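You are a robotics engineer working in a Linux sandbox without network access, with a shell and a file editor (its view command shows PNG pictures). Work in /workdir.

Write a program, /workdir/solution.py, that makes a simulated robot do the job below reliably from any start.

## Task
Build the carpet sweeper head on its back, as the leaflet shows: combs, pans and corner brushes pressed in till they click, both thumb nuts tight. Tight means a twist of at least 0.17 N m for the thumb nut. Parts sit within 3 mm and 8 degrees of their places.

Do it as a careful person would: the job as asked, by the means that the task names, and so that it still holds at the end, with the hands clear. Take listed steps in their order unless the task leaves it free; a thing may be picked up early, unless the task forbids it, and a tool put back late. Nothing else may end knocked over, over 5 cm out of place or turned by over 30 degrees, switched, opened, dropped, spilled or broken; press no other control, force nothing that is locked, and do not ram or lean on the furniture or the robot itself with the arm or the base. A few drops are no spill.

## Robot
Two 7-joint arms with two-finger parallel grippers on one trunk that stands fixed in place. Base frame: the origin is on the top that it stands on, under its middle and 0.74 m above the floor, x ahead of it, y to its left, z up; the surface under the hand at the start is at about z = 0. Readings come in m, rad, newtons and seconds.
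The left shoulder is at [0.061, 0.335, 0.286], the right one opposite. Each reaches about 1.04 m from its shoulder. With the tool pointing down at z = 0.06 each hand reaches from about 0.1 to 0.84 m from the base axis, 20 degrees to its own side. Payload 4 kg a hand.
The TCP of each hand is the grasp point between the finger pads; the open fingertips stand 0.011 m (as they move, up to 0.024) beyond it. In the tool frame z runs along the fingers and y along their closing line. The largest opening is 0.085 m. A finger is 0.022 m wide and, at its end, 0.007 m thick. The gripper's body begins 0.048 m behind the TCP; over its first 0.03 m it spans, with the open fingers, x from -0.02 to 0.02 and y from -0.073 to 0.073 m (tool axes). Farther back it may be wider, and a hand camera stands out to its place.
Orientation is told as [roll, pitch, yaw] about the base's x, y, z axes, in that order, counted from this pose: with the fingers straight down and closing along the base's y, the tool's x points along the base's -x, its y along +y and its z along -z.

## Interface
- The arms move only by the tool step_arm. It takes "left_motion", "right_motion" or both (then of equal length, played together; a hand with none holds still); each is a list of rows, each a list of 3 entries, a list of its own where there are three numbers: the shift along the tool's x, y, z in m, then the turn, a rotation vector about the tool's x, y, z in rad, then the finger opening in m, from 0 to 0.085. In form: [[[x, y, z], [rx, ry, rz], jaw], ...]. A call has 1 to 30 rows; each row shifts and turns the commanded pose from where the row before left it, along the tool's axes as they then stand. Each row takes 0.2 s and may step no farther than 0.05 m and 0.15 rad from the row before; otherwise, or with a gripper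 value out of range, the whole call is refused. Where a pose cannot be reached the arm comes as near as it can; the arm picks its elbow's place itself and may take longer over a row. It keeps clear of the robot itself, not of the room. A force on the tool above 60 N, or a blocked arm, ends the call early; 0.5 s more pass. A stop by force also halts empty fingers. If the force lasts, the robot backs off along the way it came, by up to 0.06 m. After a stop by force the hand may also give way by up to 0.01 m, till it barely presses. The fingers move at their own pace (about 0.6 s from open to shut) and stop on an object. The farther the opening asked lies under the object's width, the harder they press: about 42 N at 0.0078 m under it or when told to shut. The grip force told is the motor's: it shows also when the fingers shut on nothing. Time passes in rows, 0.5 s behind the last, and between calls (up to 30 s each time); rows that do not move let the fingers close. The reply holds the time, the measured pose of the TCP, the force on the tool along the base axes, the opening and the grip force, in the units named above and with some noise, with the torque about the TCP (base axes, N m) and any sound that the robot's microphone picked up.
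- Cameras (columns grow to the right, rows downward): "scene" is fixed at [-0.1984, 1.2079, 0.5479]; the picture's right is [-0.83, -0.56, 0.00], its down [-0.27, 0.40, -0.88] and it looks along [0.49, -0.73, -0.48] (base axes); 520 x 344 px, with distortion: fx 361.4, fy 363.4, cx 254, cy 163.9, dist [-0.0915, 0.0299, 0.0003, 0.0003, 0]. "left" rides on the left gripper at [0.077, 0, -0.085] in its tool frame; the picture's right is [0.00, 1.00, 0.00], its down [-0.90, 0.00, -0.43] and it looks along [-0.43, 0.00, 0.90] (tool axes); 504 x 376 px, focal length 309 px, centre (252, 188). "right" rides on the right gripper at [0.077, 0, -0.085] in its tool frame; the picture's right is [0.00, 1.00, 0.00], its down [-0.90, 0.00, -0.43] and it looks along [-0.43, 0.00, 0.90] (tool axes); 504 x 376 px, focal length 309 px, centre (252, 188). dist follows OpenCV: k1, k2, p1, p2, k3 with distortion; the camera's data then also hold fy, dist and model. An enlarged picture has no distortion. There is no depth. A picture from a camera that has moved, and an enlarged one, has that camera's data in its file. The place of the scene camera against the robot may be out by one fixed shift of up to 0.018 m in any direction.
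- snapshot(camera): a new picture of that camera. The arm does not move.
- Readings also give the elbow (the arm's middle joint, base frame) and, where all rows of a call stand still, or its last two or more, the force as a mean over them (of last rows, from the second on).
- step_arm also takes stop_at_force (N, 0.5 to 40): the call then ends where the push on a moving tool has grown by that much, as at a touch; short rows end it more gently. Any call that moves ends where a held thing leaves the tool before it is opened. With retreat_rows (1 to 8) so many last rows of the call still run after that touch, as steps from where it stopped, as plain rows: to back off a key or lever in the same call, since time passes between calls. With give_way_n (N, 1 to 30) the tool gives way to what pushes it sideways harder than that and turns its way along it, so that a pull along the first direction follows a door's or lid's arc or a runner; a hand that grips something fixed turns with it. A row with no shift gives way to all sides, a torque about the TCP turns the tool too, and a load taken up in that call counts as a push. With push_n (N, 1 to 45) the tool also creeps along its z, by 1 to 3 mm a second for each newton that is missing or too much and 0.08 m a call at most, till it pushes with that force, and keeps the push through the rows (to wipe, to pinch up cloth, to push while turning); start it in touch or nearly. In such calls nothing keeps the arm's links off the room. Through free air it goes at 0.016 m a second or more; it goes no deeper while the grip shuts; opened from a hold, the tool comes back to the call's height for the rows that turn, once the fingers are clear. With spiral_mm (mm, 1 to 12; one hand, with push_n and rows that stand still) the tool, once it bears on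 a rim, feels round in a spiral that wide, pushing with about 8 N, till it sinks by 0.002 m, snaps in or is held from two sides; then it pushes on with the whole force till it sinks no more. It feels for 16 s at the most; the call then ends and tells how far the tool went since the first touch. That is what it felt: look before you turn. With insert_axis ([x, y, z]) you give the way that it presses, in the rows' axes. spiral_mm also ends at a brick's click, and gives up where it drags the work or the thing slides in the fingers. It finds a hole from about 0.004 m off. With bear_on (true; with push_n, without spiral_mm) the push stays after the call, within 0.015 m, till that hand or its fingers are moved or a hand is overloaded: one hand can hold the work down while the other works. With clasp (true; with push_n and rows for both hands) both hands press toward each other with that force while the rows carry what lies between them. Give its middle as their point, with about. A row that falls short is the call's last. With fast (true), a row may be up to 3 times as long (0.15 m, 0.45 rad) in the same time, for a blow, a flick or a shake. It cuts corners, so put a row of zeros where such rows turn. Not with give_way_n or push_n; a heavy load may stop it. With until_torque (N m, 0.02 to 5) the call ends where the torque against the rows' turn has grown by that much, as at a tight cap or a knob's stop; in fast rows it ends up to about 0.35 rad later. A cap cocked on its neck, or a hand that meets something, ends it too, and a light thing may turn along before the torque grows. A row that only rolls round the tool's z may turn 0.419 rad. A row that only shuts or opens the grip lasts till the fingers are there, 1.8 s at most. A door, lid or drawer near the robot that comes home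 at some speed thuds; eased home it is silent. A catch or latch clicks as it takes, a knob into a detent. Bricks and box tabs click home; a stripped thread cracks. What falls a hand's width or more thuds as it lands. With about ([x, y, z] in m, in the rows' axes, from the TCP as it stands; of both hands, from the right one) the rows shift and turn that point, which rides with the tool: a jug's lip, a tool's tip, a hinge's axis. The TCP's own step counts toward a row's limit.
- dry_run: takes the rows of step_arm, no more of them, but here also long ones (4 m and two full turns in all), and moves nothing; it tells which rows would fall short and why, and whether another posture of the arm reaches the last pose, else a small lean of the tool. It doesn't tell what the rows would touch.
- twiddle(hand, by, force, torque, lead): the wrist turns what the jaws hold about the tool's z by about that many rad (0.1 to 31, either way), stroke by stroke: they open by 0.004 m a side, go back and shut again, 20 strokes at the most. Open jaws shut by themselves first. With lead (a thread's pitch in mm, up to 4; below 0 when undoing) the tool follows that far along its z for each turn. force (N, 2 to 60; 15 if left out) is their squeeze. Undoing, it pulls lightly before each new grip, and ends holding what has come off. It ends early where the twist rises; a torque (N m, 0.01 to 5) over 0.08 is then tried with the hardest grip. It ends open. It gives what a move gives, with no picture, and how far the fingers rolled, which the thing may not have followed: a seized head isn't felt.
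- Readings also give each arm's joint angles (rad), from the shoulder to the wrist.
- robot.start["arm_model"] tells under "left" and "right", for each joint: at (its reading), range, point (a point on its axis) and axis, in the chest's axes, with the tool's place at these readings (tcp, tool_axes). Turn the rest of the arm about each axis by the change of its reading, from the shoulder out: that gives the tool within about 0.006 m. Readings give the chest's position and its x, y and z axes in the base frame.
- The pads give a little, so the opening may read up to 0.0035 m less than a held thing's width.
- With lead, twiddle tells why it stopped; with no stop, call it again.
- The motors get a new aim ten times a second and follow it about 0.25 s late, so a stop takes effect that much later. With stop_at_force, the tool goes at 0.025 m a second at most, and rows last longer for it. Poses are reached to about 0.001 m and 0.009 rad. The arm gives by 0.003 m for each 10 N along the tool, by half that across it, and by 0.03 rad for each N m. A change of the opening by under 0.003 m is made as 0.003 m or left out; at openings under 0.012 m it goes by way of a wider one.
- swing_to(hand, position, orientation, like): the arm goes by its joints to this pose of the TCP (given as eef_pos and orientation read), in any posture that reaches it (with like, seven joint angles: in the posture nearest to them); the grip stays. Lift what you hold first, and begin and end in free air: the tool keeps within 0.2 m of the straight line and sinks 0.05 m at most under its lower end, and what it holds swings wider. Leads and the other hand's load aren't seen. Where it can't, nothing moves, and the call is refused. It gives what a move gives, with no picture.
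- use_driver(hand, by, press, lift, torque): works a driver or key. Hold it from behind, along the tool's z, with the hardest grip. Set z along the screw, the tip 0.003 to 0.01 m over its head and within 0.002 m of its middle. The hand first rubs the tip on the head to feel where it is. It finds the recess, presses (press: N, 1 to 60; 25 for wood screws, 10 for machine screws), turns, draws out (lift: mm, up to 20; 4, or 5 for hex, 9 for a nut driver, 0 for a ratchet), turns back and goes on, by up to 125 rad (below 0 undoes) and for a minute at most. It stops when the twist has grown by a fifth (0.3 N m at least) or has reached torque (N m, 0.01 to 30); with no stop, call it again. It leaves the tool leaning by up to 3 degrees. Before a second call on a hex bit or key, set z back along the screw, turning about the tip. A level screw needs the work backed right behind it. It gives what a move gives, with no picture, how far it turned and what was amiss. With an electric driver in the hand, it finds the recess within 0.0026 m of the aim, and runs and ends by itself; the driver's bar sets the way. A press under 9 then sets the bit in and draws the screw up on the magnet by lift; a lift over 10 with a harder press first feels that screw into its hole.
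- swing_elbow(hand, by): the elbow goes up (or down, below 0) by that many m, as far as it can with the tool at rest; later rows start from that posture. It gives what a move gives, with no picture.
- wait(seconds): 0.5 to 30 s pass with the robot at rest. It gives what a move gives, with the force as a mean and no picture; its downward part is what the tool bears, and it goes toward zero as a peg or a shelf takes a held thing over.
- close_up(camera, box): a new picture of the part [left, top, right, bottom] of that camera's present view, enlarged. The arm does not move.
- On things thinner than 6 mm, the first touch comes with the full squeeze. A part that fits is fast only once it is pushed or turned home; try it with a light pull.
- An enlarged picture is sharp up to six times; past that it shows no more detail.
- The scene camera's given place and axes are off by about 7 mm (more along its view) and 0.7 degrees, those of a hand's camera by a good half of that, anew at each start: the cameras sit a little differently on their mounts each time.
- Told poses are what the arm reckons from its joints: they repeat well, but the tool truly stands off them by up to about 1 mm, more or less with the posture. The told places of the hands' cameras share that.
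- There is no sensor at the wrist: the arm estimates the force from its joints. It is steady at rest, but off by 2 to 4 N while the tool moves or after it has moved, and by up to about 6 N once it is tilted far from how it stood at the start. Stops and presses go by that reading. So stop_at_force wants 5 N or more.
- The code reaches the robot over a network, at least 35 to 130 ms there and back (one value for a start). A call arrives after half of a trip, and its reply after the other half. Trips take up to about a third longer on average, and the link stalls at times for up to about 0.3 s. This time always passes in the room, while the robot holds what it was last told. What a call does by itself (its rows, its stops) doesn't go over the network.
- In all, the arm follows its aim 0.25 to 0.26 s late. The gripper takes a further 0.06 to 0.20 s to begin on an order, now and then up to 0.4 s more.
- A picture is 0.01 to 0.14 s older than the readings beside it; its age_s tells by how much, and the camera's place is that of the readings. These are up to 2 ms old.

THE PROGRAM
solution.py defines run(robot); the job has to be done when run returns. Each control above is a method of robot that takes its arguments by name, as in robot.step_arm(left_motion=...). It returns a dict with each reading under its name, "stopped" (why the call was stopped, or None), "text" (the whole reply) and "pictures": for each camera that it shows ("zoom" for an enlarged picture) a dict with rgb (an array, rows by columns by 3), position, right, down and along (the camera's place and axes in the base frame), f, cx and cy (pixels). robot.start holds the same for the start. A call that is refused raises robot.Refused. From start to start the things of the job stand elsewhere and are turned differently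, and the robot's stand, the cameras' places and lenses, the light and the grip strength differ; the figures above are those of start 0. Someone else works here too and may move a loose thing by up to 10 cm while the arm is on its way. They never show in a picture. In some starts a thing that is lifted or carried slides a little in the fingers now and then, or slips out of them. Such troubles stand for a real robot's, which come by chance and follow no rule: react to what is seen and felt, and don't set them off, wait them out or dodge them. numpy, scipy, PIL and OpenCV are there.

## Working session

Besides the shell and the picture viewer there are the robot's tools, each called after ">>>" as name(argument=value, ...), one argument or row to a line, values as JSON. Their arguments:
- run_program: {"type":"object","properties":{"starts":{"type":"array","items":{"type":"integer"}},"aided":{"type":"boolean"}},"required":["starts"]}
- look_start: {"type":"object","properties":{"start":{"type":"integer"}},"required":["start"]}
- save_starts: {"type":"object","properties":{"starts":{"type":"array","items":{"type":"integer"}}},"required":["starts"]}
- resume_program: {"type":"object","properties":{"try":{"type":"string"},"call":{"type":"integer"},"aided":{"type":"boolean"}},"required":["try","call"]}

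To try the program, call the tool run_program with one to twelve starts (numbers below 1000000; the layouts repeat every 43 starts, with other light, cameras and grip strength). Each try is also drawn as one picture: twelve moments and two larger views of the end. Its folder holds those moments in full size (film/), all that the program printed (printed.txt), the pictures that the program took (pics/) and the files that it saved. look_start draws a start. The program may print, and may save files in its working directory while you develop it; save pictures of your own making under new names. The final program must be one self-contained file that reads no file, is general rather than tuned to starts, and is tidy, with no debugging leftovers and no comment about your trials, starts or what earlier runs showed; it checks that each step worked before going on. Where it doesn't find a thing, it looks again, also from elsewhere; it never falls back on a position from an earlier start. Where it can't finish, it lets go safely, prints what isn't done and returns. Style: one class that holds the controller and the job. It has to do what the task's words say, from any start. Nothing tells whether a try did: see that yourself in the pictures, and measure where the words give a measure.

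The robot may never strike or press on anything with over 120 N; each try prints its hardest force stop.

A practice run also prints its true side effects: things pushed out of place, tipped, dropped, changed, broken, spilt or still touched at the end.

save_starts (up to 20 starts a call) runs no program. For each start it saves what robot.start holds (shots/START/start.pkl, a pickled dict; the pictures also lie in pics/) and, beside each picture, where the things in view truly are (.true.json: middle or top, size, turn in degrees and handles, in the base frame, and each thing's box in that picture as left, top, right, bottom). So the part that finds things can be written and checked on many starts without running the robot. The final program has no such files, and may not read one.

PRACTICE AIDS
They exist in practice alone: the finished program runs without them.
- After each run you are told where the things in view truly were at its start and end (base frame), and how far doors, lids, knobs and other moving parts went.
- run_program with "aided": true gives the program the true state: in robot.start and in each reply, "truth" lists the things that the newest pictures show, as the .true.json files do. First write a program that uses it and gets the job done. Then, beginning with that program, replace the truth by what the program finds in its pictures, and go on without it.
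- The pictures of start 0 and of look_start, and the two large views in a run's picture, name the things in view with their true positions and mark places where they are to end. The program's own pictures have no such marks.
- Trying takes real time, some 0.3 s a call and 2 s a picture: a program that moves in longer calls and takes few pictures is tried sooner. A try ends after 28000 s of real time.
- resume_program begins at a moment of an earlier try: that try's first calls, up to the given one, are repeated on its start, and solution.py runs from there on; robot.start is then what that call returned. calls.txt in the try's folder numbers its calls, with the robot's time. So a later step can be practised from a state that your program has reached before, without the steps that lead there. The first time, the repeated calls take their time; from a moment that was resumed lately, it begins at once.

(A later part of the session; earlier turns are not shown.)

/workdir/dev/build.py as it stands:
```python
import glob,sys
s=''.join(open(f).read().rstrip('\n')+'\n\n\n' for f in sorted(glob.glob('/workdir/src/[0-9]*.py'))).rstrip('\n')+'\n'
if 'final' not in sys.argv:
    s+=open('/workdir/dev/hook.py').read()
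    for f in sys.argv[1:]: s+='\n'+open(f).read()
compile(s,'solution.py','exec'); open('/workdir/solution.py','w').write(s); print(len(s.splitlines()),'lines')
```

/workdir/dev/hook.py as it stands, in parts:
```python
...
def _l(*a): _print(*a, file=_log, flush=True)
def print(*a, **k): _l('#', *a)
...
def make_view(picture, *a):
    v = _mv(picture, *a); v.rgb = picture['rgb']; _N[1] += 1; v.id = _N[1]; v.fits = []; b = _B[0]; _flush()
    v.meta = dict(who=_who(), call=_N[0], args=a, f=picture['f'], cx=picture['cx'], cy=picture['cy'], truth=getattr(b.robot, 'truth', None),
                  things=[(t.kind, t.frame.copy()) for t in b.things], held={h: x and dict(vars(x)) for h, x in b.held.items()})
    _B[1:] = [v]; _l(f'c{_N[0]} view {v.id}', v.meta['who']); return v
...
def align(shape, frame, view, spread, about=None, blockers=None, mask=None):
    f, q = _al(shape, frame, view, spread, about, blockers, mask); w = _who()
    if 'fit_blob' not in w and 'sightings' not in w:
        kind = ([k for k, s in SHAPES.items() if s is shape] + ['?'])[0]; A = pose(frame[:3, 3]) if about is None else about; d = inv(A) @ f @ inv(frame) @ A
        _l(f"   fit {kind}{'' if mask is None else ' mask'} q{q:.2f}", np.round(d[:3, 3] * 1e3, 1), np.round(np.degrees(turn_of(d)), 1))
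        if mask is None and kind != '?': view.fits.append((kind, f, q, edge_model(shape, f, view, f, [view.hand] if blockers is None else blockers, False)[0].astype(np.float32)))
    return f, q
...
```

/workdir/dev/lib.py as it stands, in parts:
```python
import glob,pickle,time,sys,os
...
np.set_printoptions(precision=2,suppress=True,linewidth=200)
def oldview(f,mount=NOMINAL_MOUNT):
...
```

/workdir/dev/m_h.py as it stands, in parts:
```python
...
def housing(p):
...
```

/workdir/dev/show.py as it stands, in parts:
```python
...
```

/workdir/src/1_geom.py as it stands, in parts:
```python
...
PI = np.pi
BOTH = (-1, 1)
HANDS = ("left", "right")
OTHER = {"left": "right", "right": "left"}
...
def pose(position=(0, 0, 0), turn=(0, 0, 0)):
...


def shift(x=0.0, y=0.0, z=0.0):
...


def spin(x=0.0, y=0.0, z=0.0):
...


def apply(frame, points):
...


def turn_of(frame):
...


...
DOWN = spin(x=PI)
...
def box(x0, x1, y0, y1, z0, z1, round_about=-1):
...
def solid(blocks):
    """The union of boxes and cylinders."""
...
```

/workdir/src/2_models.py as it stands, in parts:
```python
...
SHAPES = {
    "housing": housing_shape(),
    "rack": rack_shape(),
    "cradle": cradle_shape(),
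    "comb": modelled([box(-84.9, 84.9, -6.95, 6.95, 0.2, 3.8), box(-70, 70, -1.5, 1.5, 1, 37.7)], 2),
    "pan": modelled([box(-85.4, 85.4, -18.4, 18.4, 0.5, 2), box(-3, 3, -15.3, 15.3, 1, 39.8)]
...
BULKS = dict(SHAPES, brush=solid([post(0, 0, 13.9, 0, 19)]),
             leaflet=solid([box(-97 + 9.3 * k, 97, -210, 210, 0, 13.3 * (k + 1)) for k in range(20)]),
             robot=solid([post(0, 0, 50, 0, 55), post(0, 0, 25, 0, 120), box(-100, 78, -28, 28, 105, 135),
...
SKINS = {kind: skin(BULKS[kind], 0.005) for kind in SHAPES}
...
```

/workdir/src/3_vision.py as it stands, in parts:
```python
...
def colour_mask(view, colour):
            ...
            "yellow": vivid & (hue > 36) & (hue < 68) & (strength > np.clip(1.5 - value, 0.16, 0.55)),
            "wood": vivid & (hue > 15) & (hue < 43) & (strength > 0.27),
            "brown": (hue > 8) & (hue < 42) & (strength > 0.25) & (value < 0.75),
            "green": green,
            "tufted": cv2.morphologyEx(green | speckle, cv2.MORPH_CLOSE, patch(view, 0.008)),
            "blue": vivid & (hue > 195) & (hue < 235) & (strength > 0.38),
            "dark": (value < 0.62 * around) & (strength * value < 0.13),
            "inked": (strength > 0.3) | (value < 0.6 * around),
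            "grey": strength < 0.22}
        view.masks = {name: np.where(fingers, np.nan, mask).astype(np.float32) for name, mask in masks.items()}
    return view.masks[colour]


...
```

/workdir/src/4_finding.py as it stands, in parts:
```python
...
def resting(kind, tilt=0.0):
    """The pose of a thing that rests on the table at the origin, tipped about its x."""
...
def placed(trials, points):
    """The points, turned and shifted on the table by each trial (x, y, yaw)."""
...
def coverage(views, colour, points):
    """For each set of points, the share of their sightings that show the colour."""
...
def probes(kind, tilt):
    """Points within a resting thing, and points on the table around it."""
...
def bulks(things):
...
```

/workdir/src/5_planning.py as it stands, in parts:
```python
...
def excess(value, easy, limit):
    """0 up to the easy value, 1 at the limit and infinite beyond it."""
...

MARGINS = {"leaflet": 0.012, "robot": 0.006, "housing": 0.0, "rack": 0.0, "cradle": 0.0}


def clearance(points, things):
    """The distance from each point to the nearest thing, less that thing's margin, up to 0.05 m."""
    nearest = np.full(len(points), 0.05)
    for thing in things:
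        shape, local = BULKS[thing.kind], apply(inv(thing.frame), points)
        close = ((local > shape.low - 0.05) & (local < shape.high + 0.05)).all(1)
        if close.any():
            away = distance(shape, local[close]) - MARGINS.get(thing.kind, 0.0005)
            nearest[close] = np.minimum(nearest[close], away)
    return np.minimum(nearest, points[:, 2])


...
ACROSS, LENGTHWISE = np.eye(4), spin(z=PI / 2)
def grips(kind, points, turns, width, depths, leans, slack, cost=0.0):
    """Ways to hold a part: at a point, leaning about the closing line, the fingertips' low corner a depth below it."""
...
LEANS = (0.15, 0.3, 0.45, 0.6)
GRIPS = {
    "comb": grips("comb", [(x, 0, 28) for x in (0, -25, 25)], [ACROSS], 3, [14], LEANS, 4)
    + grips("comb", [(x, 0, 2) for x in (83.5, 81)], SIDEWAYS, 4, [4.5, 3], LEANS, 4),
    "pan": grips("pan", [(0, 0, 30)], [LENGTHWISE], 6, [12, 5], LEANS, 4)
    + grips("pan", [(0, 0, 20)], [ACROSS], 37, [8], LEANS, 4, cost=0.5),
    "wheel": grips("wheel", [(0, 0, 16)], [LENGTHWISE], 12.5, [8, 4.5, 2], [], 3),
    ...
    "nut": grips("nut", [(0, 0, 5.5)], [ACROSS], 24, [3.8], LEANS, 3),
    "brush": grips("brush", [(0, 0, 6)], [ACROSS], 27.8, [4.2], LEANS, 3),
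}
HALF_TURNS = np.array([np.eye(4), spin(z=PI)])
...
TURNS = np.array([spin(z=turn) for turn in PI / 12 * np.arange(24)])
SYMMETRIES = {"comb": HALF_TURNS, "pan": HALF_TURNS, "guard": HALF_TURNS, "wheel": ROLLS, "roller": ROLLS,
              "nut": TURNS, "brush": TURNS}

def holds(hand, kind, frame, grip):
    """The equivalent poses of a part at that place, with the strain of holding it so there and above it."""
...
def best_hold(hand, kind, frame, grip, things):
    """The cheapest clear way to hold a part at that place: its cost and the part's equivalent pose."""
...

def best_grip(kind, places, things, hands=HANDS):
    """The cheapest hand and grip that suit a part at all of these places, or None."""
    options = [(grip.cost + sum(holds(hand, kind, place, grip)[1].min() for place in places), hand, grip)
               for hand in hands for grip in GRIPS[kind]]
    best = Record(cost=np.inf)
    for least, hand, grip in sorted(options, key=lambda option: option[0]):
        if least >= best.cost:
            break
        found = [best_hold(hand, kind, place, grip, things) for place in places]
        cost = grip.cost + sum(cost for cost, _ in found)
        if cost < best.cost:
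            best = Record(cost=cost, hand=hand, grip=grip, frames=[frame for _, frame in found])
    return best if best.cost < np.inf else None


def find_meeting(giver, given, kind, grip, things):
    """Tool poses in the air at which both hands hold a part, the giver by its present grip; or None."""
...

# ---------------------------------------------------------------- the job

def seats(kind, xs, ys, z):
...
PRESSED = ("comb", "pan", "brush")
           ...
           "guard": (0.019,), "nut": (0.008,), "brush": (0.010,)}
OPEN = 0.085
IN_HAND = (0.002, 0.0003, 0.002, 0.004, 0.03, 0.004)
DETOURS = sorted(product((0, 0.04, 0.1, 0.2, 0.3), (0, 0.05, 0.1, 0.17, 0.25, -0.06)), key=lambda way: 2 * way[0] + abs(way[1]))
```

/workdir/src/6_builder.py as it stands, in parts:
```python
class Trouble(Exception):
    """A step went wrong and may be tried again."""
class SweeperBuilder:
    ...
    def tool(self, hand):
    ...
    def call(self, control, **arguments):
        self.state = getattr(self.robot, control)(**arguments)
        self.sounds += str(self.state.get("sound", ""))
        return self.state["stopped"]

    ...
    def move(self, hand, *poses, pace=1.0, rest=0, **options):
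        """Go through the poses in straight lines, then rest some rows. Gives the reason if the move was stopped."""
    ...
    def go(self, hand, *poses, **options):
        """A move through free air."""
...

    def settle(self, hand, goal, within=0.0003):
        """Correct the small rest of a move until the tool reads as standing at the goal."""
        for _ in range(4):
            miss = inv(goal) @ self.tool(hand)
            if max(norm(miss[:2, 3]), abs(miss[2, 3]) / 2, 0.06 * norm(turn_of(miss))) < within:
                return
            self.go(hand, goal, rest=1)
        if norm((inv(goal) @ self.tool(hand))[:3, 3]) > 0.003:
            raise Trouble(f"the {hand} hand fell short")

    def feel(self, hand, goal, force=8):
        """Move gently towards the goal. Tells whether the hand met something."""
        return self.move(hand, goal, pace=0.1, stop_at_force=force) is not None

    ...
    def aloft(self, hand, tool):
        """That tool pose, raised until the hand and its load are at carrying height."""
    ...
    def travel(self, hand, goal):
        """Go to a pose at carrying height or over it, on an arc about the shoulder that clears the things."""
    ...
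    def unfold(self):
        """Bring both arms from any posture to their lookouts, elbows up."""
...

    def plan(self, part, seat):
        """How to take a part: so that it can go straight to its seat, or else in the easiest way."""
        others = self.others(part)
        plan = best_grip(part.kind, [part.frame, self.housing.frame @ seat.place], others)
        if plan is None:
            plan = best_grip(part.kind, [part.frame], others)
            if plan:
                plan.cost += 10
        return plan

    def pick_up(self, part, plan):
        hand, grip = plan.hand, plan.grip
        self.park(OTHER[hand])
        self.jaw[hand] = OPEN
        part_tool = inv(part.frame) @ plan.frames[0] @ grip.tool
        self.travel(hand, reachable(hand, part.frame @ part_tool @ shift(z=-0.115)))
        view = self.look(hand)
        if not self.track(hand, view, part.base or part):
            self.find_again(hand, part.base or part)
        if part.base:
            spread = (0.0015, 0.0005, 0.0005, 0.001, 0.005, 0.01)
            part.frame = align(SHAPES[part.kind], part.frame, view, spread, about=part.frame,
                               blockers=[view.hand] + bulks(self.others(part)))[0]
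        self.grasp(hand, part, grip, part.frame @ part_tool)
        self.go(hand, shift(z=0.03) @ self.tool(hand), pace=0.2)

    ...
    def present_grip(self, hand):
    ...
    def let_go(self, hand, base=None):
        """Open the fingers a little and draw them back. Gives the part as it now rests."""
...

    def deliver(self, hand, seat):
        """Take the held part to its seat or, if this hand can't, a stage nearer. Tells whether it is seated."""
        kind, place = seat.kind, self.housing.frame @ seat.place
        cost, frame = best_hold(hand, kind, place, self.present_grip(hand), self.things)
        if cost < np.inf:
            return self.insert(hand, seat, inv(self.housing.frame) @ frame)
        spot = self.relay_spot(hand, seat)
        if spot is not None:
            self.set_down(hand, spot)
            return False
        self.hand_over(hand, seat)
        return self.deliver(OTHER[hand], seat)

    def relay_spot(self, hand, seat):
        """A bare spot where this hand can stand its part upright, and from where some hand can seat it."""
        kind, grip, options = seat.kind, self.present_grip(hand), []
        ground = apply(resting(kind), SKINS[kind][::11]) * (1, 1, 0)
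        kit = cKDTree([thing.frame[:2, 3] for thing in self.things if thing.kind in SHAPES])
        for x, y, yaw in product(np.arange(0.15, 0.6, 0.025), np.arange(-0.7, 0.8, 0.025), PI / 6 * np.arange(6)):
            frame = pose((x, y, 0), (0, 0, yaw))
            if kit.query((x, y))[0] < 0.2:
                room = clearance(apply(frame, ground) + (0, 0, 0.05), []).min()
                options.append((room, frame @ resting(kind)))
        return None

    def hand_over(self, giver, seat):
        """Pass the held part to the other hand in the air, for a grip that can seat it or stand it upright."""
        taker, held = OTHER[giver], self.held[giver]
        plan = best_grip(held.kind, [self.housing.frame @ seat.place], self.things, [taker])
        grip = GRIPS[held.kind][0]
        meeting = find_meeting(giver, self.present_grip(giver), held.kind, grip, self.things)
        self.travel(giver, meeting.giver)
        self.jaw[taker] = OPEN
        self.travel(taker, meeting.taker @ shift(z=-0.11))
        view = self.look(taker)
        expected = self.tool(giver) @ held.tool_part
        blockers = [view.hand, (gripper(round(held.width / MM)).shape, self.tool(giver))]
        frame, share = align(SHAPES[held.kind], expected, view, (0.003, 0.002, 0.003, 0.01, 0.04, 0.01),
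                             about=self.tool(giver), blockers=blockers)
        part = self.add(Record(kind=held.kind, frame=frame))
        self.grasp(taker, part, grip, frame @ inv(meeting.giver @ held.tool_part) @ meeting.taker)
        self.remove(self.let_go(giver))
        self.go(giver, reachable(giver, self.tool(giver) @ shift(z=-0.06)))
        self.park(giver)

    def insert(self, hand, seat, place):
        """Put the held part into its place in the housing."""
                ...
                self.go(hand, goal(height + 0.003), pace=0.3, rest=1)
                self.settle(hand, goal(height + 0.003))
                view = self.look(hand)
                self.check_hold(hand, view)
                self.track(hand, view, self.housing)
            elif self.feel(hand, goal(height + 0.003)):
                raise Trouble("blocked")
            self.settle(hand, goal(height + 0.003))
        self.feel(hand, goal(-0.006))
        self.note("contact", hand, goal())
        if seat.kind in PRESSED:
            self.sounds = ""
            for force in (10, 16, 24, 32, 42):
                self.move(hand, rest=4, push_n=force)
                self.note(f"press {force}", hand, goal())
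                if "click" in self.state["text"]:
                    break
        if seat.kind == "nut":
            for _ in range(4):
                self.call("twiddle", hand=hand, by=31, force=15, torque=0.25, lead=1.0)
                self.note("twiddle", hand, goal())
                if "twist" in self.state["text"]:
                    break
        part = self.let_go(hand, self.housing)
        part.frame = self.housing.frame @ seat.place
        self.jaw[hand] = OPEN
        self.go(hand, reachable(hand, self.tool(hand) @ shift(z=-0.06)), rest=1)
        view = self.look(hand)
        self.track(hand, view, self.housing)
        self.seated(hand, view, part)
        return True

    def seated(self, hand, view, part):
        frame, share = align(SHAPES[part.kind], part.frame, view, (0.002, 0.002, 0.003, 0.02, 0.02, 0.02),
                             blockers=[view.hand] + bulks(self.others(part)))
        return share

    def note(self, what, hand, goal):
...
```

```bash
cd /workdir; cat >> dev/lib.py <<'E'
def rundir(s): return sorted(glob.glob(f'/workdir/runs/*_start{s}'))[-1] if '_' not in str(s) else f'/workdir/runs/{s}'
def load(s,i):
    d=rundir(s); m,fits=pickle.load(open(f'{d}/v{i:03}.pkl','rb')); rgb=cv2.imread(f'{d}/v{i:03}.png')[:,:,::-1]
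    v=make_view(dict(rgb=rgb,f=m['f'],cx=m['cx'],cy=m['cy']),*m['args']); v.rgb=rgb; v.meta=m; v.fits=fits
    v.things=[Record(kind=k,frame=f) for k,f in m['things']]; v.held={h:x and Record(**x) for h,x in m['held'].items()}; return v
E
python3 - <<'E'
exec(open('/workdir/dev/lib.py').read())
v=load(16,12)
for t in v.things: print(t.kind,t.frame[:3,3].round(3).tolist(),np.degrees(turn_of(t.frame)).round(0))
p=[t for t in v.things if t.kind=='comb'][0]; O=[t for t in v.things if t is not p]
print([t.kind for t in O if best_grip('comb',[p.frame],[u for u in O if u is not t])])
E
python3 dev/show.py 16 3 1.3 2-3 9-12; sed -n '/view 12/,$p' runs/008_start1/log.txt | cut -c1-200 | head -30
```

```text
robot [0.0, 0.0, 0.0] [0. 0. 0.]
housing [0.297, 0.142, 0.001] [ 0. -0. 99.]
leaflet [0.596, 0.131, 0.0] [0. 0. 1.]
cradle [0.215, 0.472, -0.0] [-0.  0. 73.]
roller [0.25, 0.462, 0.028] [-0.  0. 73.]
roller [0.181, 0.483, 0.028] [-0.  0. 73.]
pan [0.497, 0.458, -0.0] [ -0.   0. 107.]
pan [0.378, 0.416, -0.001] [ 0.  0. 87.]
comb [0.465, 0.265, -0.0] [-0.  0. 89.]
rack [0.193, -0.153, 0.0] [  -0.   -0. -105.]
wheel [0.213, -0.078, 0.03] [  -0.   -0. -105.]
wheel [0.2, -0.128, 0.03] [  -0.   -0. -105.]
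wheel [0.186, -0.178, 0.03] [  -0.   -0. -105.]
wheel [0.172, -0.228, 0.03] [  -0.   -0. -105.]
guard [0.33, -0.201, -0.0] [ -0.  -0. 176.]
guard [0.39, -0.085, -0.0] [  0.  -0. -90.]
nut [0.437, -0.251, -0.0] [ -0.  -0. -69.]
nut [0.308, -0.334, -0.0] [ 0.  0. 63.]
brush [0.459, -0.152, 0.0] [ -0.   0. 166.]
brush [0.388, -0.291, 0.0] [ 0.  0. 30.]
brush [0.083, -0.256, 0.0] [ 0. -0. 62.]
brush [0.62, -0.135, 0.0] [  -0.    0. -123.]
comb [0.343, 0.149, 0.005] [ 0. -0. 99.]
['leaflet']
c71 view 12 insert/look
   fit housing mask q0.91 [ 0.3  1.2 -0.1] [-0.  -0.1 -0.1]
   fit housing q0.92 [-0.2 -0.5  0.1] [-0.  0.  0.]
   fit comb q0.98 [-0.5  0.1  0.1] [ 0.   0.9 -0. ]
c73 t133 l pick_up/park/travel n30 [303.9 623.4 398.2] F [-0.9, -0.5, 1.1] o84.9 g0 
c74 t135 l pick_up/park/travel n8 [184.7 705.5 422.1] F [0.5, -1.6, -0.6] o84.9 g0 
c76 t144 r pick_up/travel n30 [401.2 -39.  141.8] F [-0.2, -0.4, 1.8] o85.2 g0 
c77 view 13 pick_up/look
   fit comb mask q0.90 [ 1.   1.1 -0.3] [-0.  -0.   0.3]
   fit comb q0.97 [0.  0.  0.2] [-0.  -0.  -0.1]
c78 t146 r pick_up/grasp n3 [414.3 -43.3  67.2] F [1.1, 0.3, -0.1] o12.3 g0 
c79 t148 r pick_up/grasp/feel n9 [420.  -45.7  27.5] F [0.6, -0.2, 0.6] o12.3 g0 
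c80 t149 r pick_up/grasp/set_jaw n2 [419.3 -44.9  28.6] F [-0.29, -0.26, 0.42] o4.8 g44 
c81 t151 r pick_up n4 [420.2 -45.4  57.8] F [1.8, 1.2, -0.6] o4.8 g44 
c83 t154 r hand_over/travel n13 [338.6  41.9 204.9] F [1.5, 0.8, -5.6] o4.8 g44 
c85 t160 l hand_over/travel n22 [401.4 172.2 291.4] F [-3.5, 0.5, 1.6] o84.9 g0 
c86 view 14 hand_over/look
   fit comb q0.98 [-0.9  0.3  0.1] [ 0.2 -0.3  0.4]
c87 t161 l hand_over/grasp n3 [405.9 129.3 236.6] F [-1.8, 1.4, 1.9] o13.2 g0 
c88 t163 l hand_over/grasp/feel n9 [407.7 103.9 205.9] F [-0.5, 0.0, 4.2] o13.2 g0 
c89 t164 l hand_over/grasp/set_jaw n2 [407.7 103.8 205.9] F [-0.51, 0.09, 3.05] o3.3 g42 
c90 t166 r hand_over/let_go/set_jaw n2 [338.5  41.9 204.7] F [1.27, -0.08, -5.59] o12.0 g0 
c91 t167 r hand_over/let_go n4 [352.5   8.6 232.7] F [0.5, 2.1, -4.0] o12.0 g0 
c92 t168 r hand_over n2 [372.1 -34.1 270.5] F [0.5, 3.1, -4.3] o12.0 g0 
c94 t176 r hand_over/park/travel n30 [ 252.1 -670.1  403.2] F [1.3, 0.8, 1.5] o85.2 g0 
c95 t177 r hand_over/park/travel n4 [ 182.7 -705.1  422.3] F [2.1, 2.9, 1.1] o85.2 g0 
Traceback (most recent call last):
  File "solution.py", line 1261, in run
    else: b.run()
          ~~~~~^^
```

View /workdir/v/a.png

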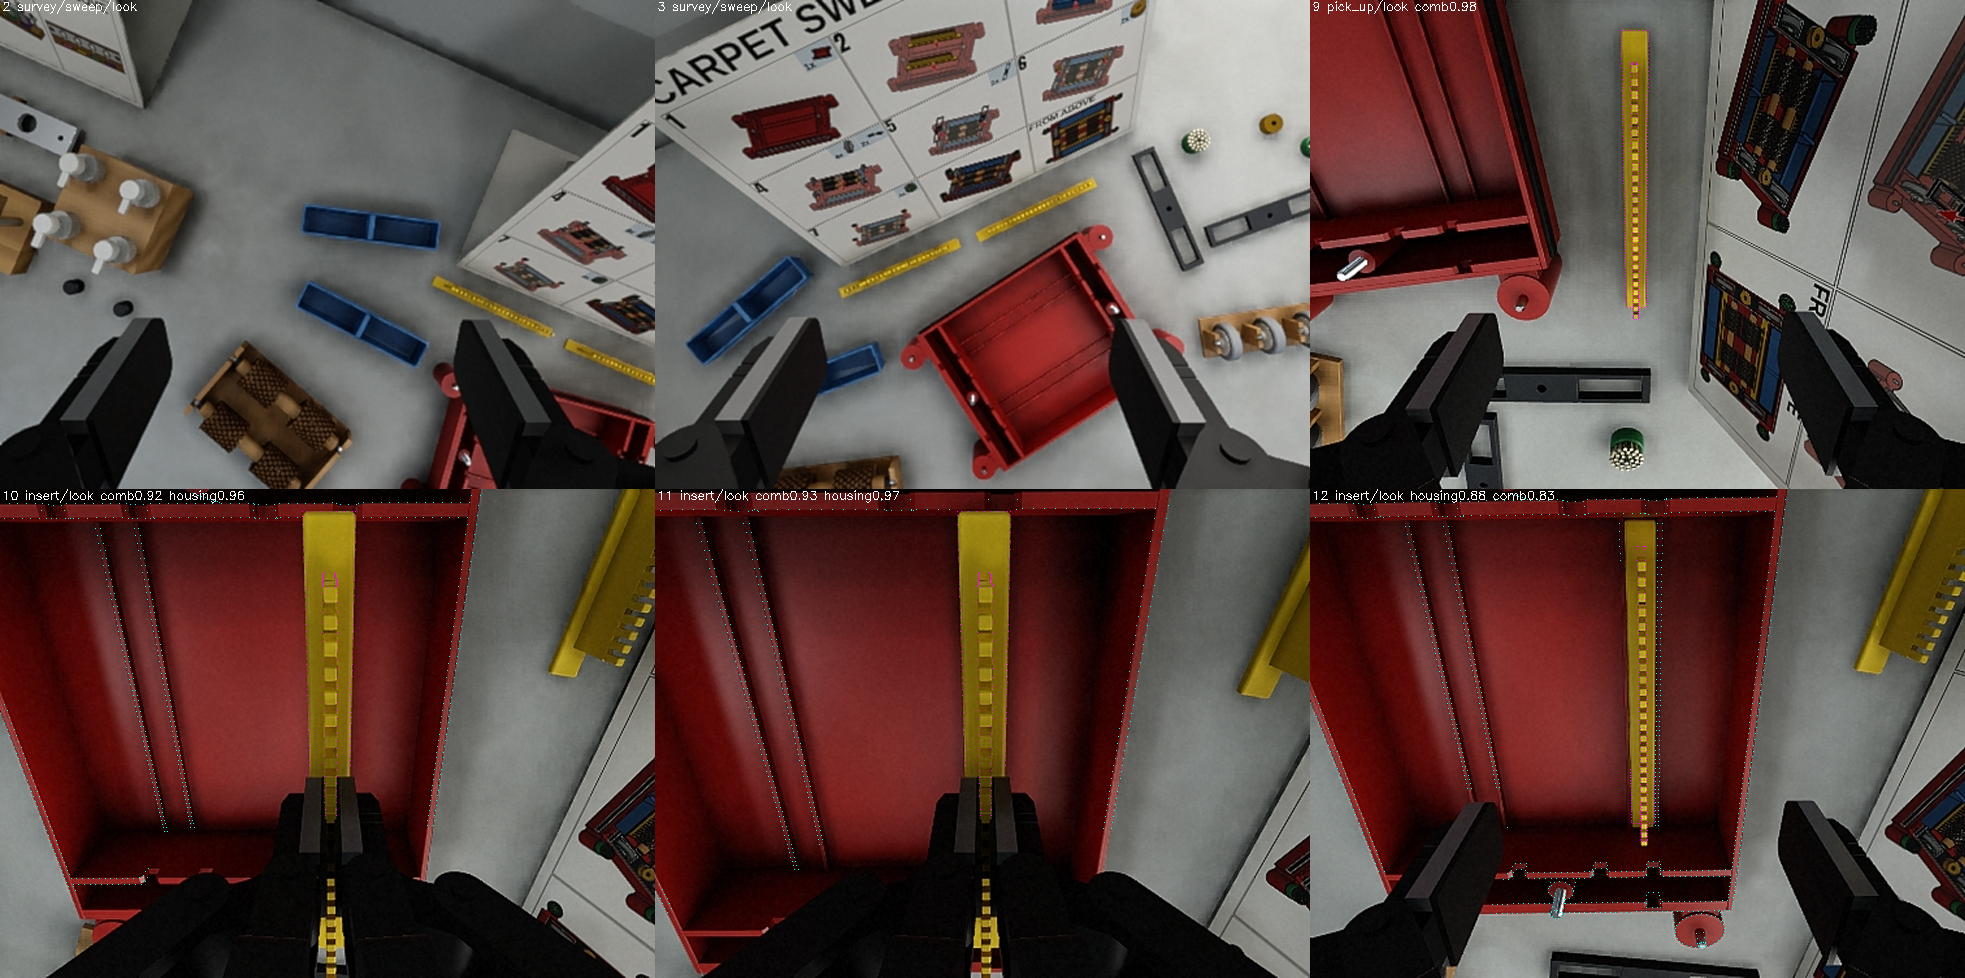

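```bash
cd /workdir; cat > dev/x_servo.py <<'E'
def _dev(b):
    b.unfold(); h='right'
    G=pose((0.3,0.05,0.16),(0,0,1.2))@DOWN
    b.travel(h,G)
    def raw(rows):
        b.state=b.robot._r.step_arm(right_motion=rows)
    Z=[[0,0,0],[0,0,0],0.085]
    def rep(tag,ref):
        d=inv(ref)@b.tool(h); _l(tag,round(b.state['time'],1),np.round(d[:3,3]*1e3,1),np.round(turn_of(d)*1e3))
    for i in range(5): raw([Z]); rep('rest',G)
    R=b.tool(h); c=np.zeros(3)
    for ax in (0,1):
        for d in [.3]*5+[-.3]*5+[1,1,-1,-1,-.5,.5]:
            v=[0,0,0]; v[ax]=d*1e-3; c[ax]+=d; raw([[v,[0,0,0],0.085],Z]); rep(f'step {c}',R)
            if abs(d)>.4: raw([Z]); rep('    rest',R)
    for dz in (.03,-.03,.03):
        raw([[[0,0,dz/4],[0,0,0],0.085]]*4+[Z]); c[2]+=dz*1e3; rep(f'z {c}',R)
        for i in range(3): raw([Z]); rep('    rest',R)
E
python3 dev/build.py dev/x_servo.py
```

```text
1283 lines
```

>>> run_program(
  starts=[16],
)

```text
start 16: the program ran to its end; ended at 90 s after 68 calls; force stops 0; side effects: none; picture: runs/009_start16/film.png
truly, at the start (base frame, m): sweeper housing middle [0.297, 0.142, 0.03], turned 99.0 degrees; brush roller middle [0.176, 0.483, 0.028], turned -107.0 degrees; wheel guard middle [0.39, -0.085, 0.004], turned -90.0 degrees; brush roller middle [0.245, 0.462, 0.028], turned -107.0 degrees; wheel guard middle [0.329, -0.201, 0.004], turned 176.0 degrees; sweeper wheel middle [0.213, -0.074, 0.03], turned -106.0 degrees; sweeper wheel middle [0.199, -0.124, 0.03], turned -106.0 degrees; sweeper wheel middle [0.185, -0.174, 0.03], turned -106.0 degrees; sweeper wheel middle [0.17, -0.224, 0.03], turned -106.0 degrees; brush comb middle [0.461, 0.266, 0.019], turned -91.0 degrees; dust pan middle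 [0.375, 0.417, 0.02], turned -93.0 degrees; thumb nut middle [0.307, -0.334, 0.005], turned -67.0 degrees; brush comb middle [0.459, 0.073, 0.019], turned -89.0 degrees; dust pan middle [0.49, 0.457, 0.02], turned 107.0 degrees; thumb nut middle [0.437, -0.25, 0.005], turned -63.0 degrees; corner brush middle [0.456, -0.149, 0.01], turned -17.0 degrees
truly, at the end (base frame, m): sweeper housing middle [0.297, 0.142, 0.03], turned 99.0 degrees; brush roller middle [0.176, 0.483, 0.028], turned -107.0 degrees; wheel guard middle [0.39, -0.085, 0.004], turned -90.0 degrees; brush roller middle [0.245, 0.462, 0.028], turned -107.0 degrees; wheel guard middle [0.329, -0.201, 0.004], turned 176.0 degrees; sweeper wheel middle [0.213, -0.074, 0.03], turned -106.0 degrees; sweeper wheel middle [0.199, -0.124, 0.03], turned -106.0 degrees; sweeper wheel middle [0.185, -0.174, 0.03], turned -106.0 degrees; sweeper wheel middle [0.17, -0.224, 0.03], turned -106.0 degrees; brush comb middle [0.461, 0.266, 0.019], turned -91.0 degrees; dust pan middle [0.375, 0.417, 0.02], turned -93.0 degrees; thumb nut middle [0.307, -0.334, 0.005], turned -67.0 degrees; brush comb middle [0.459, 0.073, 0.019], turned -89.0 degrees; dust pan middle [0.49, 0.457, 0.02], turned 107.0 degrees; thumb nut middle [0.437, -0.25, 0.005], turned -63.0 degrees; corner brush middle [0.456, -0.149, 0.01], turned -17.0 degrees
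 real 65
```

```bash
cd /workdir; cat $(ls -d runs/*_start16 | tail -1)/log.txt | cut -c1-120
```

```text
c1 t1 l _dev/unfold n2 [411.8 125.2 380.2] F [1.2, -0.4, 0.9] o85.1 g0 
c2 t2 r _dev/unfold n2 [ 445.5 -263.3  380.1] F [0.0, 0.2, -0.2] o85.1 g0 
c3 t13 r _dev/unfold n0 [ 185.5 -706.5  420.3] F [1.9, -0.9, 2.1] o85.1 g0 
c4 t21 l _dev/unfold n0 [184.9 706.9 420.4] F [0.5, -1.2, 0.9] o85.1 g0 
c6 t30 r _dev/travel n30 [329.9  27.1 205.2] F [0.4, 0.6, 0.2] o85.1 g0 
c7 t31 r _dev/travel n3 [299.   50.5 161.9] F [0.7, -0.3, 1.0] o85.1 g0 
rest 31.7 [ 0.1 -0.9 -2.2] [2. 5. 1.]
rest 32.6 [ 0.1 -0.9 -2.1] [2. 3. 1.]
rest 33.4 [ 0.1 -0.9 -2.1] [2. 3. 1.]
rest 34.2 [ 0.1 -0.9 -2.1] [2. 3. 1.]
rest 35.0 [ 0.1 -0.9 -2.1] [ 2.  3. -1.]
step [0.3 0.  0. ] 36.0 [-0.  0. -0.] [-0.  0.  2.]
step [0.6 0.  0. ] 37.1 [-0.  0. -0.] [-0.  0. -0.]
step [0.9 0.  0. ] 38.1 [ 1.   0.3 -0.3] [-0.  0.  2.]
step [1.2 0.  0. ] 39.1 [ 1.1  0.2 -0.3] [-0.  0.  2.]
step [1.5 0.  0. ] 40.1 [ 2.  -0.7  0. ] [-0.  0. -0.]
step [1.2 0.  0. ] 41.2 [ 1.8 -0.5  0.1] [-0.  0. -0.]
step [0.9 0.  0. ] 42.2 [ 1.   0.1 -0.2] [-0.  2.  2.]
step [0.6 0.  0. ] 43.2 [ 0.9  0.2 -0.1] [-0.  0.  2.]
step [0.3 0.  0. ] 44.2 [ 0.9  0.2 -0.1] [-0.  0.  2.]
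step [-0.  0.  0.] 45.3 [ 0.9  0.2 -0.1] [-0.  0.  2.]
step [1. 0. 0.] 46.3 [ 0.9  0.2 -0.1] [-0.  0.  2.]
    rest 47.1 [ 0.9  0.2 -0.1] [-0.  0.  2.]
step [2. 0. 0.] 48.1 [ 2.6  0.5 -0.4] [-0.  0.  2.]
    rest 49.0 [ 2.5  0.4 -0.3] [-0.  0.  2.]
step [1. 0. 0.] 50.0 [1.1 0.2 0. ] [-0.  2.  2.]
    rest 50.8 [1.1 0.2 0.1] [-0.  0.  2.]
step [0. 0. 0.] 51.9 [ 0.1  0.2 -0.1] [-0.  2.  2.]
    rest 52.7 [0.  0.1 0.2] [-0.  0.  2.]
step [-0.5  0.   0. ] 53.7 [0.1 0.2 0.1] [-0.  0.  2.]
    rest 54.5 [0.1 0.2 0.1] [-0.  0.  2.]
step [0. 0. 0.] 55.5 [0.1 0.2 0.1] [-0.  0.  2.]
    rest 56.4 [0.1 0.2 0.1] [-0.  0.  2.]
step [0.  0.3 0. ] 57.4 [0.1 0.2 0.1] [-0.  0.  2.]
step [0.  0.6 0. ] 58.4 [0.1 0.2 0.1] [-0.  0.  2.]
step [0.  0.9 0. ] 59.5 [0.8 0.8 0.1] [-0.  0.  2.]
step [0.  1.2 0. ] 60.5 [0.8 0.8 0. ] [-0.  2.  2.]
step [0.  1.5 0. ] 61.5 [-0.2  1.5 -0. ] [-0.  2.  2.]
step [0.  1.2 0. ] 62.5 [-0.2  1.5  0.1] [-0.  0.  2.]
step [0.  0.9 0. ] 63.6 [-0.2  1.5 -0. ] [-0.  0.  2.]
step [0.  0.6 0. ] 64.6 [0.7 0.8 0.1] [-0.  0. -0.]
step [0.  0.3 0. ] 65.6 [ 0.2 -0.2  0. ] [-0.  0. -0.]
step [ 0. -0.  0.] 66.6 [ 0.2 -0.1 -0.1] [-0.  0.  2.]
step [0. 1. 0.] 67.7 [0.6 0.8 0.2] [-0.  0.  2.]
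    rest 68.5 [0.7 0.8 0.2] [-0.  0.  2.]
step [0. 2. 0.] 69.5 [0.6 2.3 0.1] [-0.  0.  2.]
    rest 70.3 [0.6 2.3 0.1] [-0.  0.  2.]
step [0. 1. 0.] 71.4 [0.  1.5 0.2] [-0.  2.  2.]
    rest 72.2 [0.1 1.6 0.2] [-0.  0.  2.]
step [0. 0. 0.] 73.2 [-0.   0.   0.5] [-0.  0. -0.]
    rest 74.0 [0.  0.1 0.4] [-0.  2.  2.]
step [ 0.  -0.5  0. ] 75.1 [0.  0.1 0.5] [-0.  0.  2.]
    rest 75.9 [0.  0.1 0.4] [-0.  0.  2.]
step [0. 0. 0.] 76.9 [0.  0.1 0.4] [-0.  0.  2.]
    rest 77.7 [0.  0.1 0.4] [-0.  0.  2.]
z [ 0.  0. 30.] 79.4 [ 0.6 -0.1 29.6] [-0.  0.  2.]
    rest 80.2 [ 0.7 -0.  29.4] [-0.  2.  2.]
    rest 81.0 [ 0.6 -0.  29.4] [-0.  0.  2.]
    rest 81.8 [ 0.6 -0.1 29.4] [-0.  0.  2.]
z [0. 0. 0.] 83.5 [ 0.1  0.4 -0.4] [-0.  2.  2.]
    rest 84.3 [ 0.1  0.3 -0.2] [-0.  0.  2.]
    rest 85.1 [ 0.1  0.3 -0.2] [-0.  0.  2.]
    rest 85.9 [ 0.1  0.3 -0.2] [-0.  0.  2.]
z [ 0.  0. 30.] 87.6 [ 0.4  0.3 30.1] [-0.  0.  2.]
    rest 88.4 [ 0.4  0.3 29.8] [-0.  2.  2.]
    rest 89.2 [ 0.4  0.3 29.9] [-0.  0.  2.]
    rest 90.0 [ 0.4  0.3 29.9] [-0.  0.  2.]
END 65 cpu 1
```

```bash
cd /workdir
python3 - <<'E'
def sub(f,*pairs):
    s=open(f).read()
    for a,b in zip(pairs[::2],pairs[1::2]):
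        if isinstance(a,tuple):
            i=s.index(a[0]); j=s.index(a[1],i); s=s[:i]+b+s[j:]
        else:
            assert a in s,a; s=s.replace(a,b)
    open(f,'w').write(s)
import inspect
open('/workdir/dev/ed.py','w').write('''def sub(f,*pairs):
    import glob
    f=glob.glob(f'/workdir/src/{f}_*.py')[0] if isinstance(f,int) else f
    s=open(f).read()
    for a,b in zip(pairs[::2],pairs[1::2]):
        if isinstance(a,tuple):
            i=s.index(a[0]); j=s.index(a[1],i) if a[1] else len(s); s=s[:i]+b+s[j:]
        else:
            assert a in s,a; s=s.replace(a,b)
    open(f,'w').write(s)
''')
E
python3 - <<'E'
exec(open('/workdir/dev/ed.py').read())
sub(2,"solid([box(-97 + 9.3 * k, 97, -210, 210, 0, 13.3 * (k + 1)) for k in range(20)])","solid([box(-93 + 8.7 * k, 97, -210, 210, 0, 13.3 * (k + 1)) for k in range(20)])")
sub(3,'''            "grey": strength < 0.22}''','''            "bare": (strength < 0.22) & (value > 0.7 * around),
            "grey": strength < 0.22}''')
sub(5,'"leaflet": 0.012','"leaflet": 0.004',
"    return np.minimum(nearest, points[:, 2])","    return np.minimum(nearest, points[:, 2]) if table else nearest",
"def clearance(points, things):","def clearance(points, things, table=True):",
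"def best_grip(kind, places, things, hands=HANDS):","def best_grip(kind, places, things, hands=HANDS, ways=None):",
"for hand in hands for grip in GRIPS[kind]]","for hand in hands for grip in ways or GRIPS[kind]]",
'''    "brush": grips(''','''    "housing": grips("housing", [(x, s * 96.4, 38) for x in (0, -50, 50) for s in BOTH], [ACROSS], 3.2, [8], LEANS, 4)
    + grips("housing", [(135, s * 80, 38) for s in BOTH], [ACROSS, spin(z=PI)], 29.7, [8], LEANS, 3, cost=2),
    "brush": grips(''',
'''"nut": TURNS, "brush": TURNS}''','''"nut": TURNS, "brush": TURNS, "housing": HALF_TURNS}
SEATING = dict(GRIPS, nut=GRIPS["nut"][:1])''',
'''# ---------------------------------------------------------------- the job
''','''def find_relay(hand, kind, grip, seat, things, views):
    """A bare spot amid the kit where the hand can stand its part upright, and from where some hand can seat it."""
    random = np.random.default_rng(len(things))
    kit = np.array([thing.frame[:2, 3] for thing in things if thing.kind in SHAPES])
    trials = np.c_[random.choice(kit, 2500) + random.uniform(-0.2, 0.2, (2500, 2)), random.uniform(0, PI, 2500)]
    trials = trials[(trials[:, 0] > 0.08) & (trials[:, 0] < 0.62) & (np.abs(trials[:, 1] - seat[1, 3]) < 0.5)]
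    body = apply(resting(kind), SKINS[kind][::1 + len(SKINS[kind]) // 30])
    room = clearance(placed(trials, body).reshape(-1, 3), things, table=False).reshape(len(trials), -1).min(1)
    trials, room = trials[room > 0.012], room[room > 0.012]
    ground = placed(trials, np.r_[body * (1, 1, 0), probes(kind, 0)[1]])
    bare = np.max([coverage([view], "bare", ground) for view in views], axis=0)
    frames = np.array([pose((x, y, 0), (0, 0, yaw)) @ resting(kind) for x, y, yaw in trials])[:, None]
    takers = [taker for taker in HANDS if best_grip(kind, [seat], things, [taker], SEATING[kind])]
    costs = (excess(room, 0.045, 0.012) + excess(bare, 1, 0.9) + norm(trials[:, :2] - seat[:2, 3], axis=1)
             + holds(hand, kind, frames, grip)[1].min(1)
             + np.min([holds(taker, kind, frames, GRIPS[kind][0])[1].min(1) for taker in takers] + [room + np.inf], 0))
    for k in np.argsort(costs)[:15]:
        cost, frame = best_hold(hand, kind, frames[k, 0], grip, things)
        if cost + costs[k] < np.inf and best_grip(kind, [frame, seat], things, takers, SEATING[kind]):
            return frame
    return None


def nut_strain(housing):
    """The strain of turning the nut that is harder to reach."""
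    return max(min(holds(hand, "nut", housing @ seat.place, GRIPS["nut"][0])[1].min() for hand in HANDS)
               for seat in NUT_SEATS)


def find_slide(housing, home, things):
    """A plan to slide the housing, within 4 cm of its home, so that both nuts can be turned; or None."""
    options = []
    for way, bearing, yaw in product((0.02, 0.03, 0.04), PI / 8 * np.arange(16), (0, -0.12, 0.12, -0.24, 0.24)):
        frame = spin(z=yaw) @ home
        frame[:3, 3] = home[:3, 3] + way * np.array([np.cos(bearing), np.sin(bearing), 0])
        options.append((nut_strain(frame) + 10 * way + abs(yaw), frame))
    for cost, frame in sorted(options, key=lambda option: option[0]):
        if cost < 2.2 and clearance(apply(frame, SKINS["housing"][::5]), things, table=False).min() > 0.006:
            inside = [thing for thing in things if thing.base is housing]
            plan = best_grip("housing", [housing.frame], things + [housing])
            if plan:
                return plan
    return None


# ---------------------------------------------------------------- the job
''')
sub(5,("def nut_strain","# ---------------------------------------------------------------- the job\n"),"")
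sub(6,
("    def settle(","    def feel("),'''    def settle(self, hand, goal, within=0.0005):
        """Correct the small rest of a move until the tool reads as standing at the goal."""
        for gain in (1, 0.7, 0.7, 0.5, 0.5, 0.5):
            miss = inv(self.tool(hand)) @ goal
            if max(norm(miss[:2, 3]), abs(miss[2, 3]) / 3, 0.08 * norm(turn_of(miss))) < within:
                return
            self.go(hand, self.tool(hand) @ pose(gain * miss[:3, 3], gain * turn_of(miss)), rest=1)
        if norm((inv(goal) @ self.tool(hand))[:3, 3]) > 0.003:
            raise Trouble(f"the {hand} hand fell short")

    def force(self, hand):
        return np.array(self.state.get(f"{hand}_mean force", self.state[f"{hand}_ft_force"]))

    def bear(self, hand, push, unloaded):
        """Shift the arm's aim so that it bears straight down with that force; unloaded is its reading in the air."""
        self.move(hand, pose((self.force(hand) - unloaded - (0, 0, push)) * GIVE) @ self.tool(hand), rest=3)

''',
'''self.sounds += str(self.state.get("sound", ""))''','''self.sounds += str(self.state.get("heard", ""))''',
("    def plan(self","    def pick_up"),'''    def plan(self, part, seat):
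        """How to take a part: so that it can go straight to its seat, or else in the easiest way."""
        kind, others, place = part.kind, self.others(part), self.housing.frame @ seat.place
        plans = [best_grip(kind, [part.frame, place], others, HANDS, SEATING[kind])]
        for hand in HANDS if plans[0] is None else ():
            plans.append(best_grip(kind, [part.frame], others, [hand]))
            if plans[-1]:
                plans[-1].cost += 10 if best_grip(kind, [place], others, [OTHER[hand]], SEATING[kind]) else 15
        return min(filter(None, plans), key=lambda plan: plan.cost, default=None)

''',
("    def deliver(","        self.travel(giver, meeting.giver)"),'''    def deliver(self, hand, seat):
        """Take the held part to its seat or, if this hand can't, a stage nearer. Tells whether it is seated."""
        kind, place, grip = seat.kind, self.housing.frame @ seat.place, self.present_grip(hand)
        cost, frame = best_hold(hand, kind, place, grip, self.things)
        if cost < np.inf and (kind != "nut" or abs(grip.tool[2, 2]) > 0.995):
            return self.insert(hand, seat, inv(self.housing.frame) @ frame)
        spot = find_relay(hand, kind, grip, place, self.things, self.overview)
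        if spot is not None:
            self.set_down(hand, spot)
            return False
        self.hand_over(hand, place)
        return self.deliver(OTHER[hand], seat)

    def set_down(self, hand, frame):
        goal = frame @ inv(self.held[hand].tool_part)
        self.travel(hand, self.aloft(hand, goal))
        self.go(hand, shift(z=0.025) @ goal, pace=0.3, rest=1)
        self.settle(hand, shift(z=0.025) @ goal, 0.001)
        self.move(hand, rest=3)
        unloaded = self.force(hand)
        self.feel(hand, shift(z=-0.004) @ goal)
        self.bear(hand, 1, unloaded)
        self.let_go(hand)

    def hand_over(self, giver, place):
        """Pass the held part to the other hand in the air, for a grip that can seat it or stand it upright."""
        taker, held = OTHER[giver], self.held[giver]
        ranked = sorted(GRIPS[held.kind], key=lambda grip: grip.cost + min(
            best_hold(taker, held.kind, place, grip, self.things)[0], 10 + 3 * grip.tool[2, 2] + 3))
        for grip in ranked[:12]:
            meeting = find_meeting(giver, self.present_grip(giver), held.kind, grip, self.things)
            if meeting:
                break
        else:
            raise Trouble(f"the {held.kind} can't be passed to the other hand")
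''',
("        self.feel(hand, goal(-0.006))","        if seat.kind == \"nut\":"),'''        self.move(hand, rest=3)
        unloaded, self.sounds = self.force(hand), ""
        self.feel(hand, goal(-0.006))
        self.note("contact", hand, goal())
        if seat.kind in PRESSED:
            for push in (10, 16, 22, 28, 34, 40, 46, 50):
                if "snap" in self.sounds:
                    break
                self.bear(hand, push, unloaded)
                self.note(f"press {push}", hand, goal())
        self.bear(hand, 2, unloaded)
''',
'''                if "twist" in self.state["text"]:
                    break
''','''                if "twist" in self.state["text"]:
                    break
''',
'''        frame, share = align(SHAPES[part.kind], part.frame, view, (0.002, 0.002, 0.003, 0.02, 0.02, 0.02),
                             blockers=[view.hand] + bulks(self.others(part)))
''','''        blockers = [view.hand] + bulks(self.others(part))
        frame, share = align(SHAPES[part.kind], part.frame, view, (0.001, 0.001, 0.002, 0.02, 0.02, 0.01), about=part.frame,
                             blockers=blockers)
''')
sub(5,"OPEN = 0.085","OPEN = 0.085\nGIVE = np.array([0.00015, 0.00015, 0.0004])")
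E
python3 dev/build.py
```

```text
1306 lines
```

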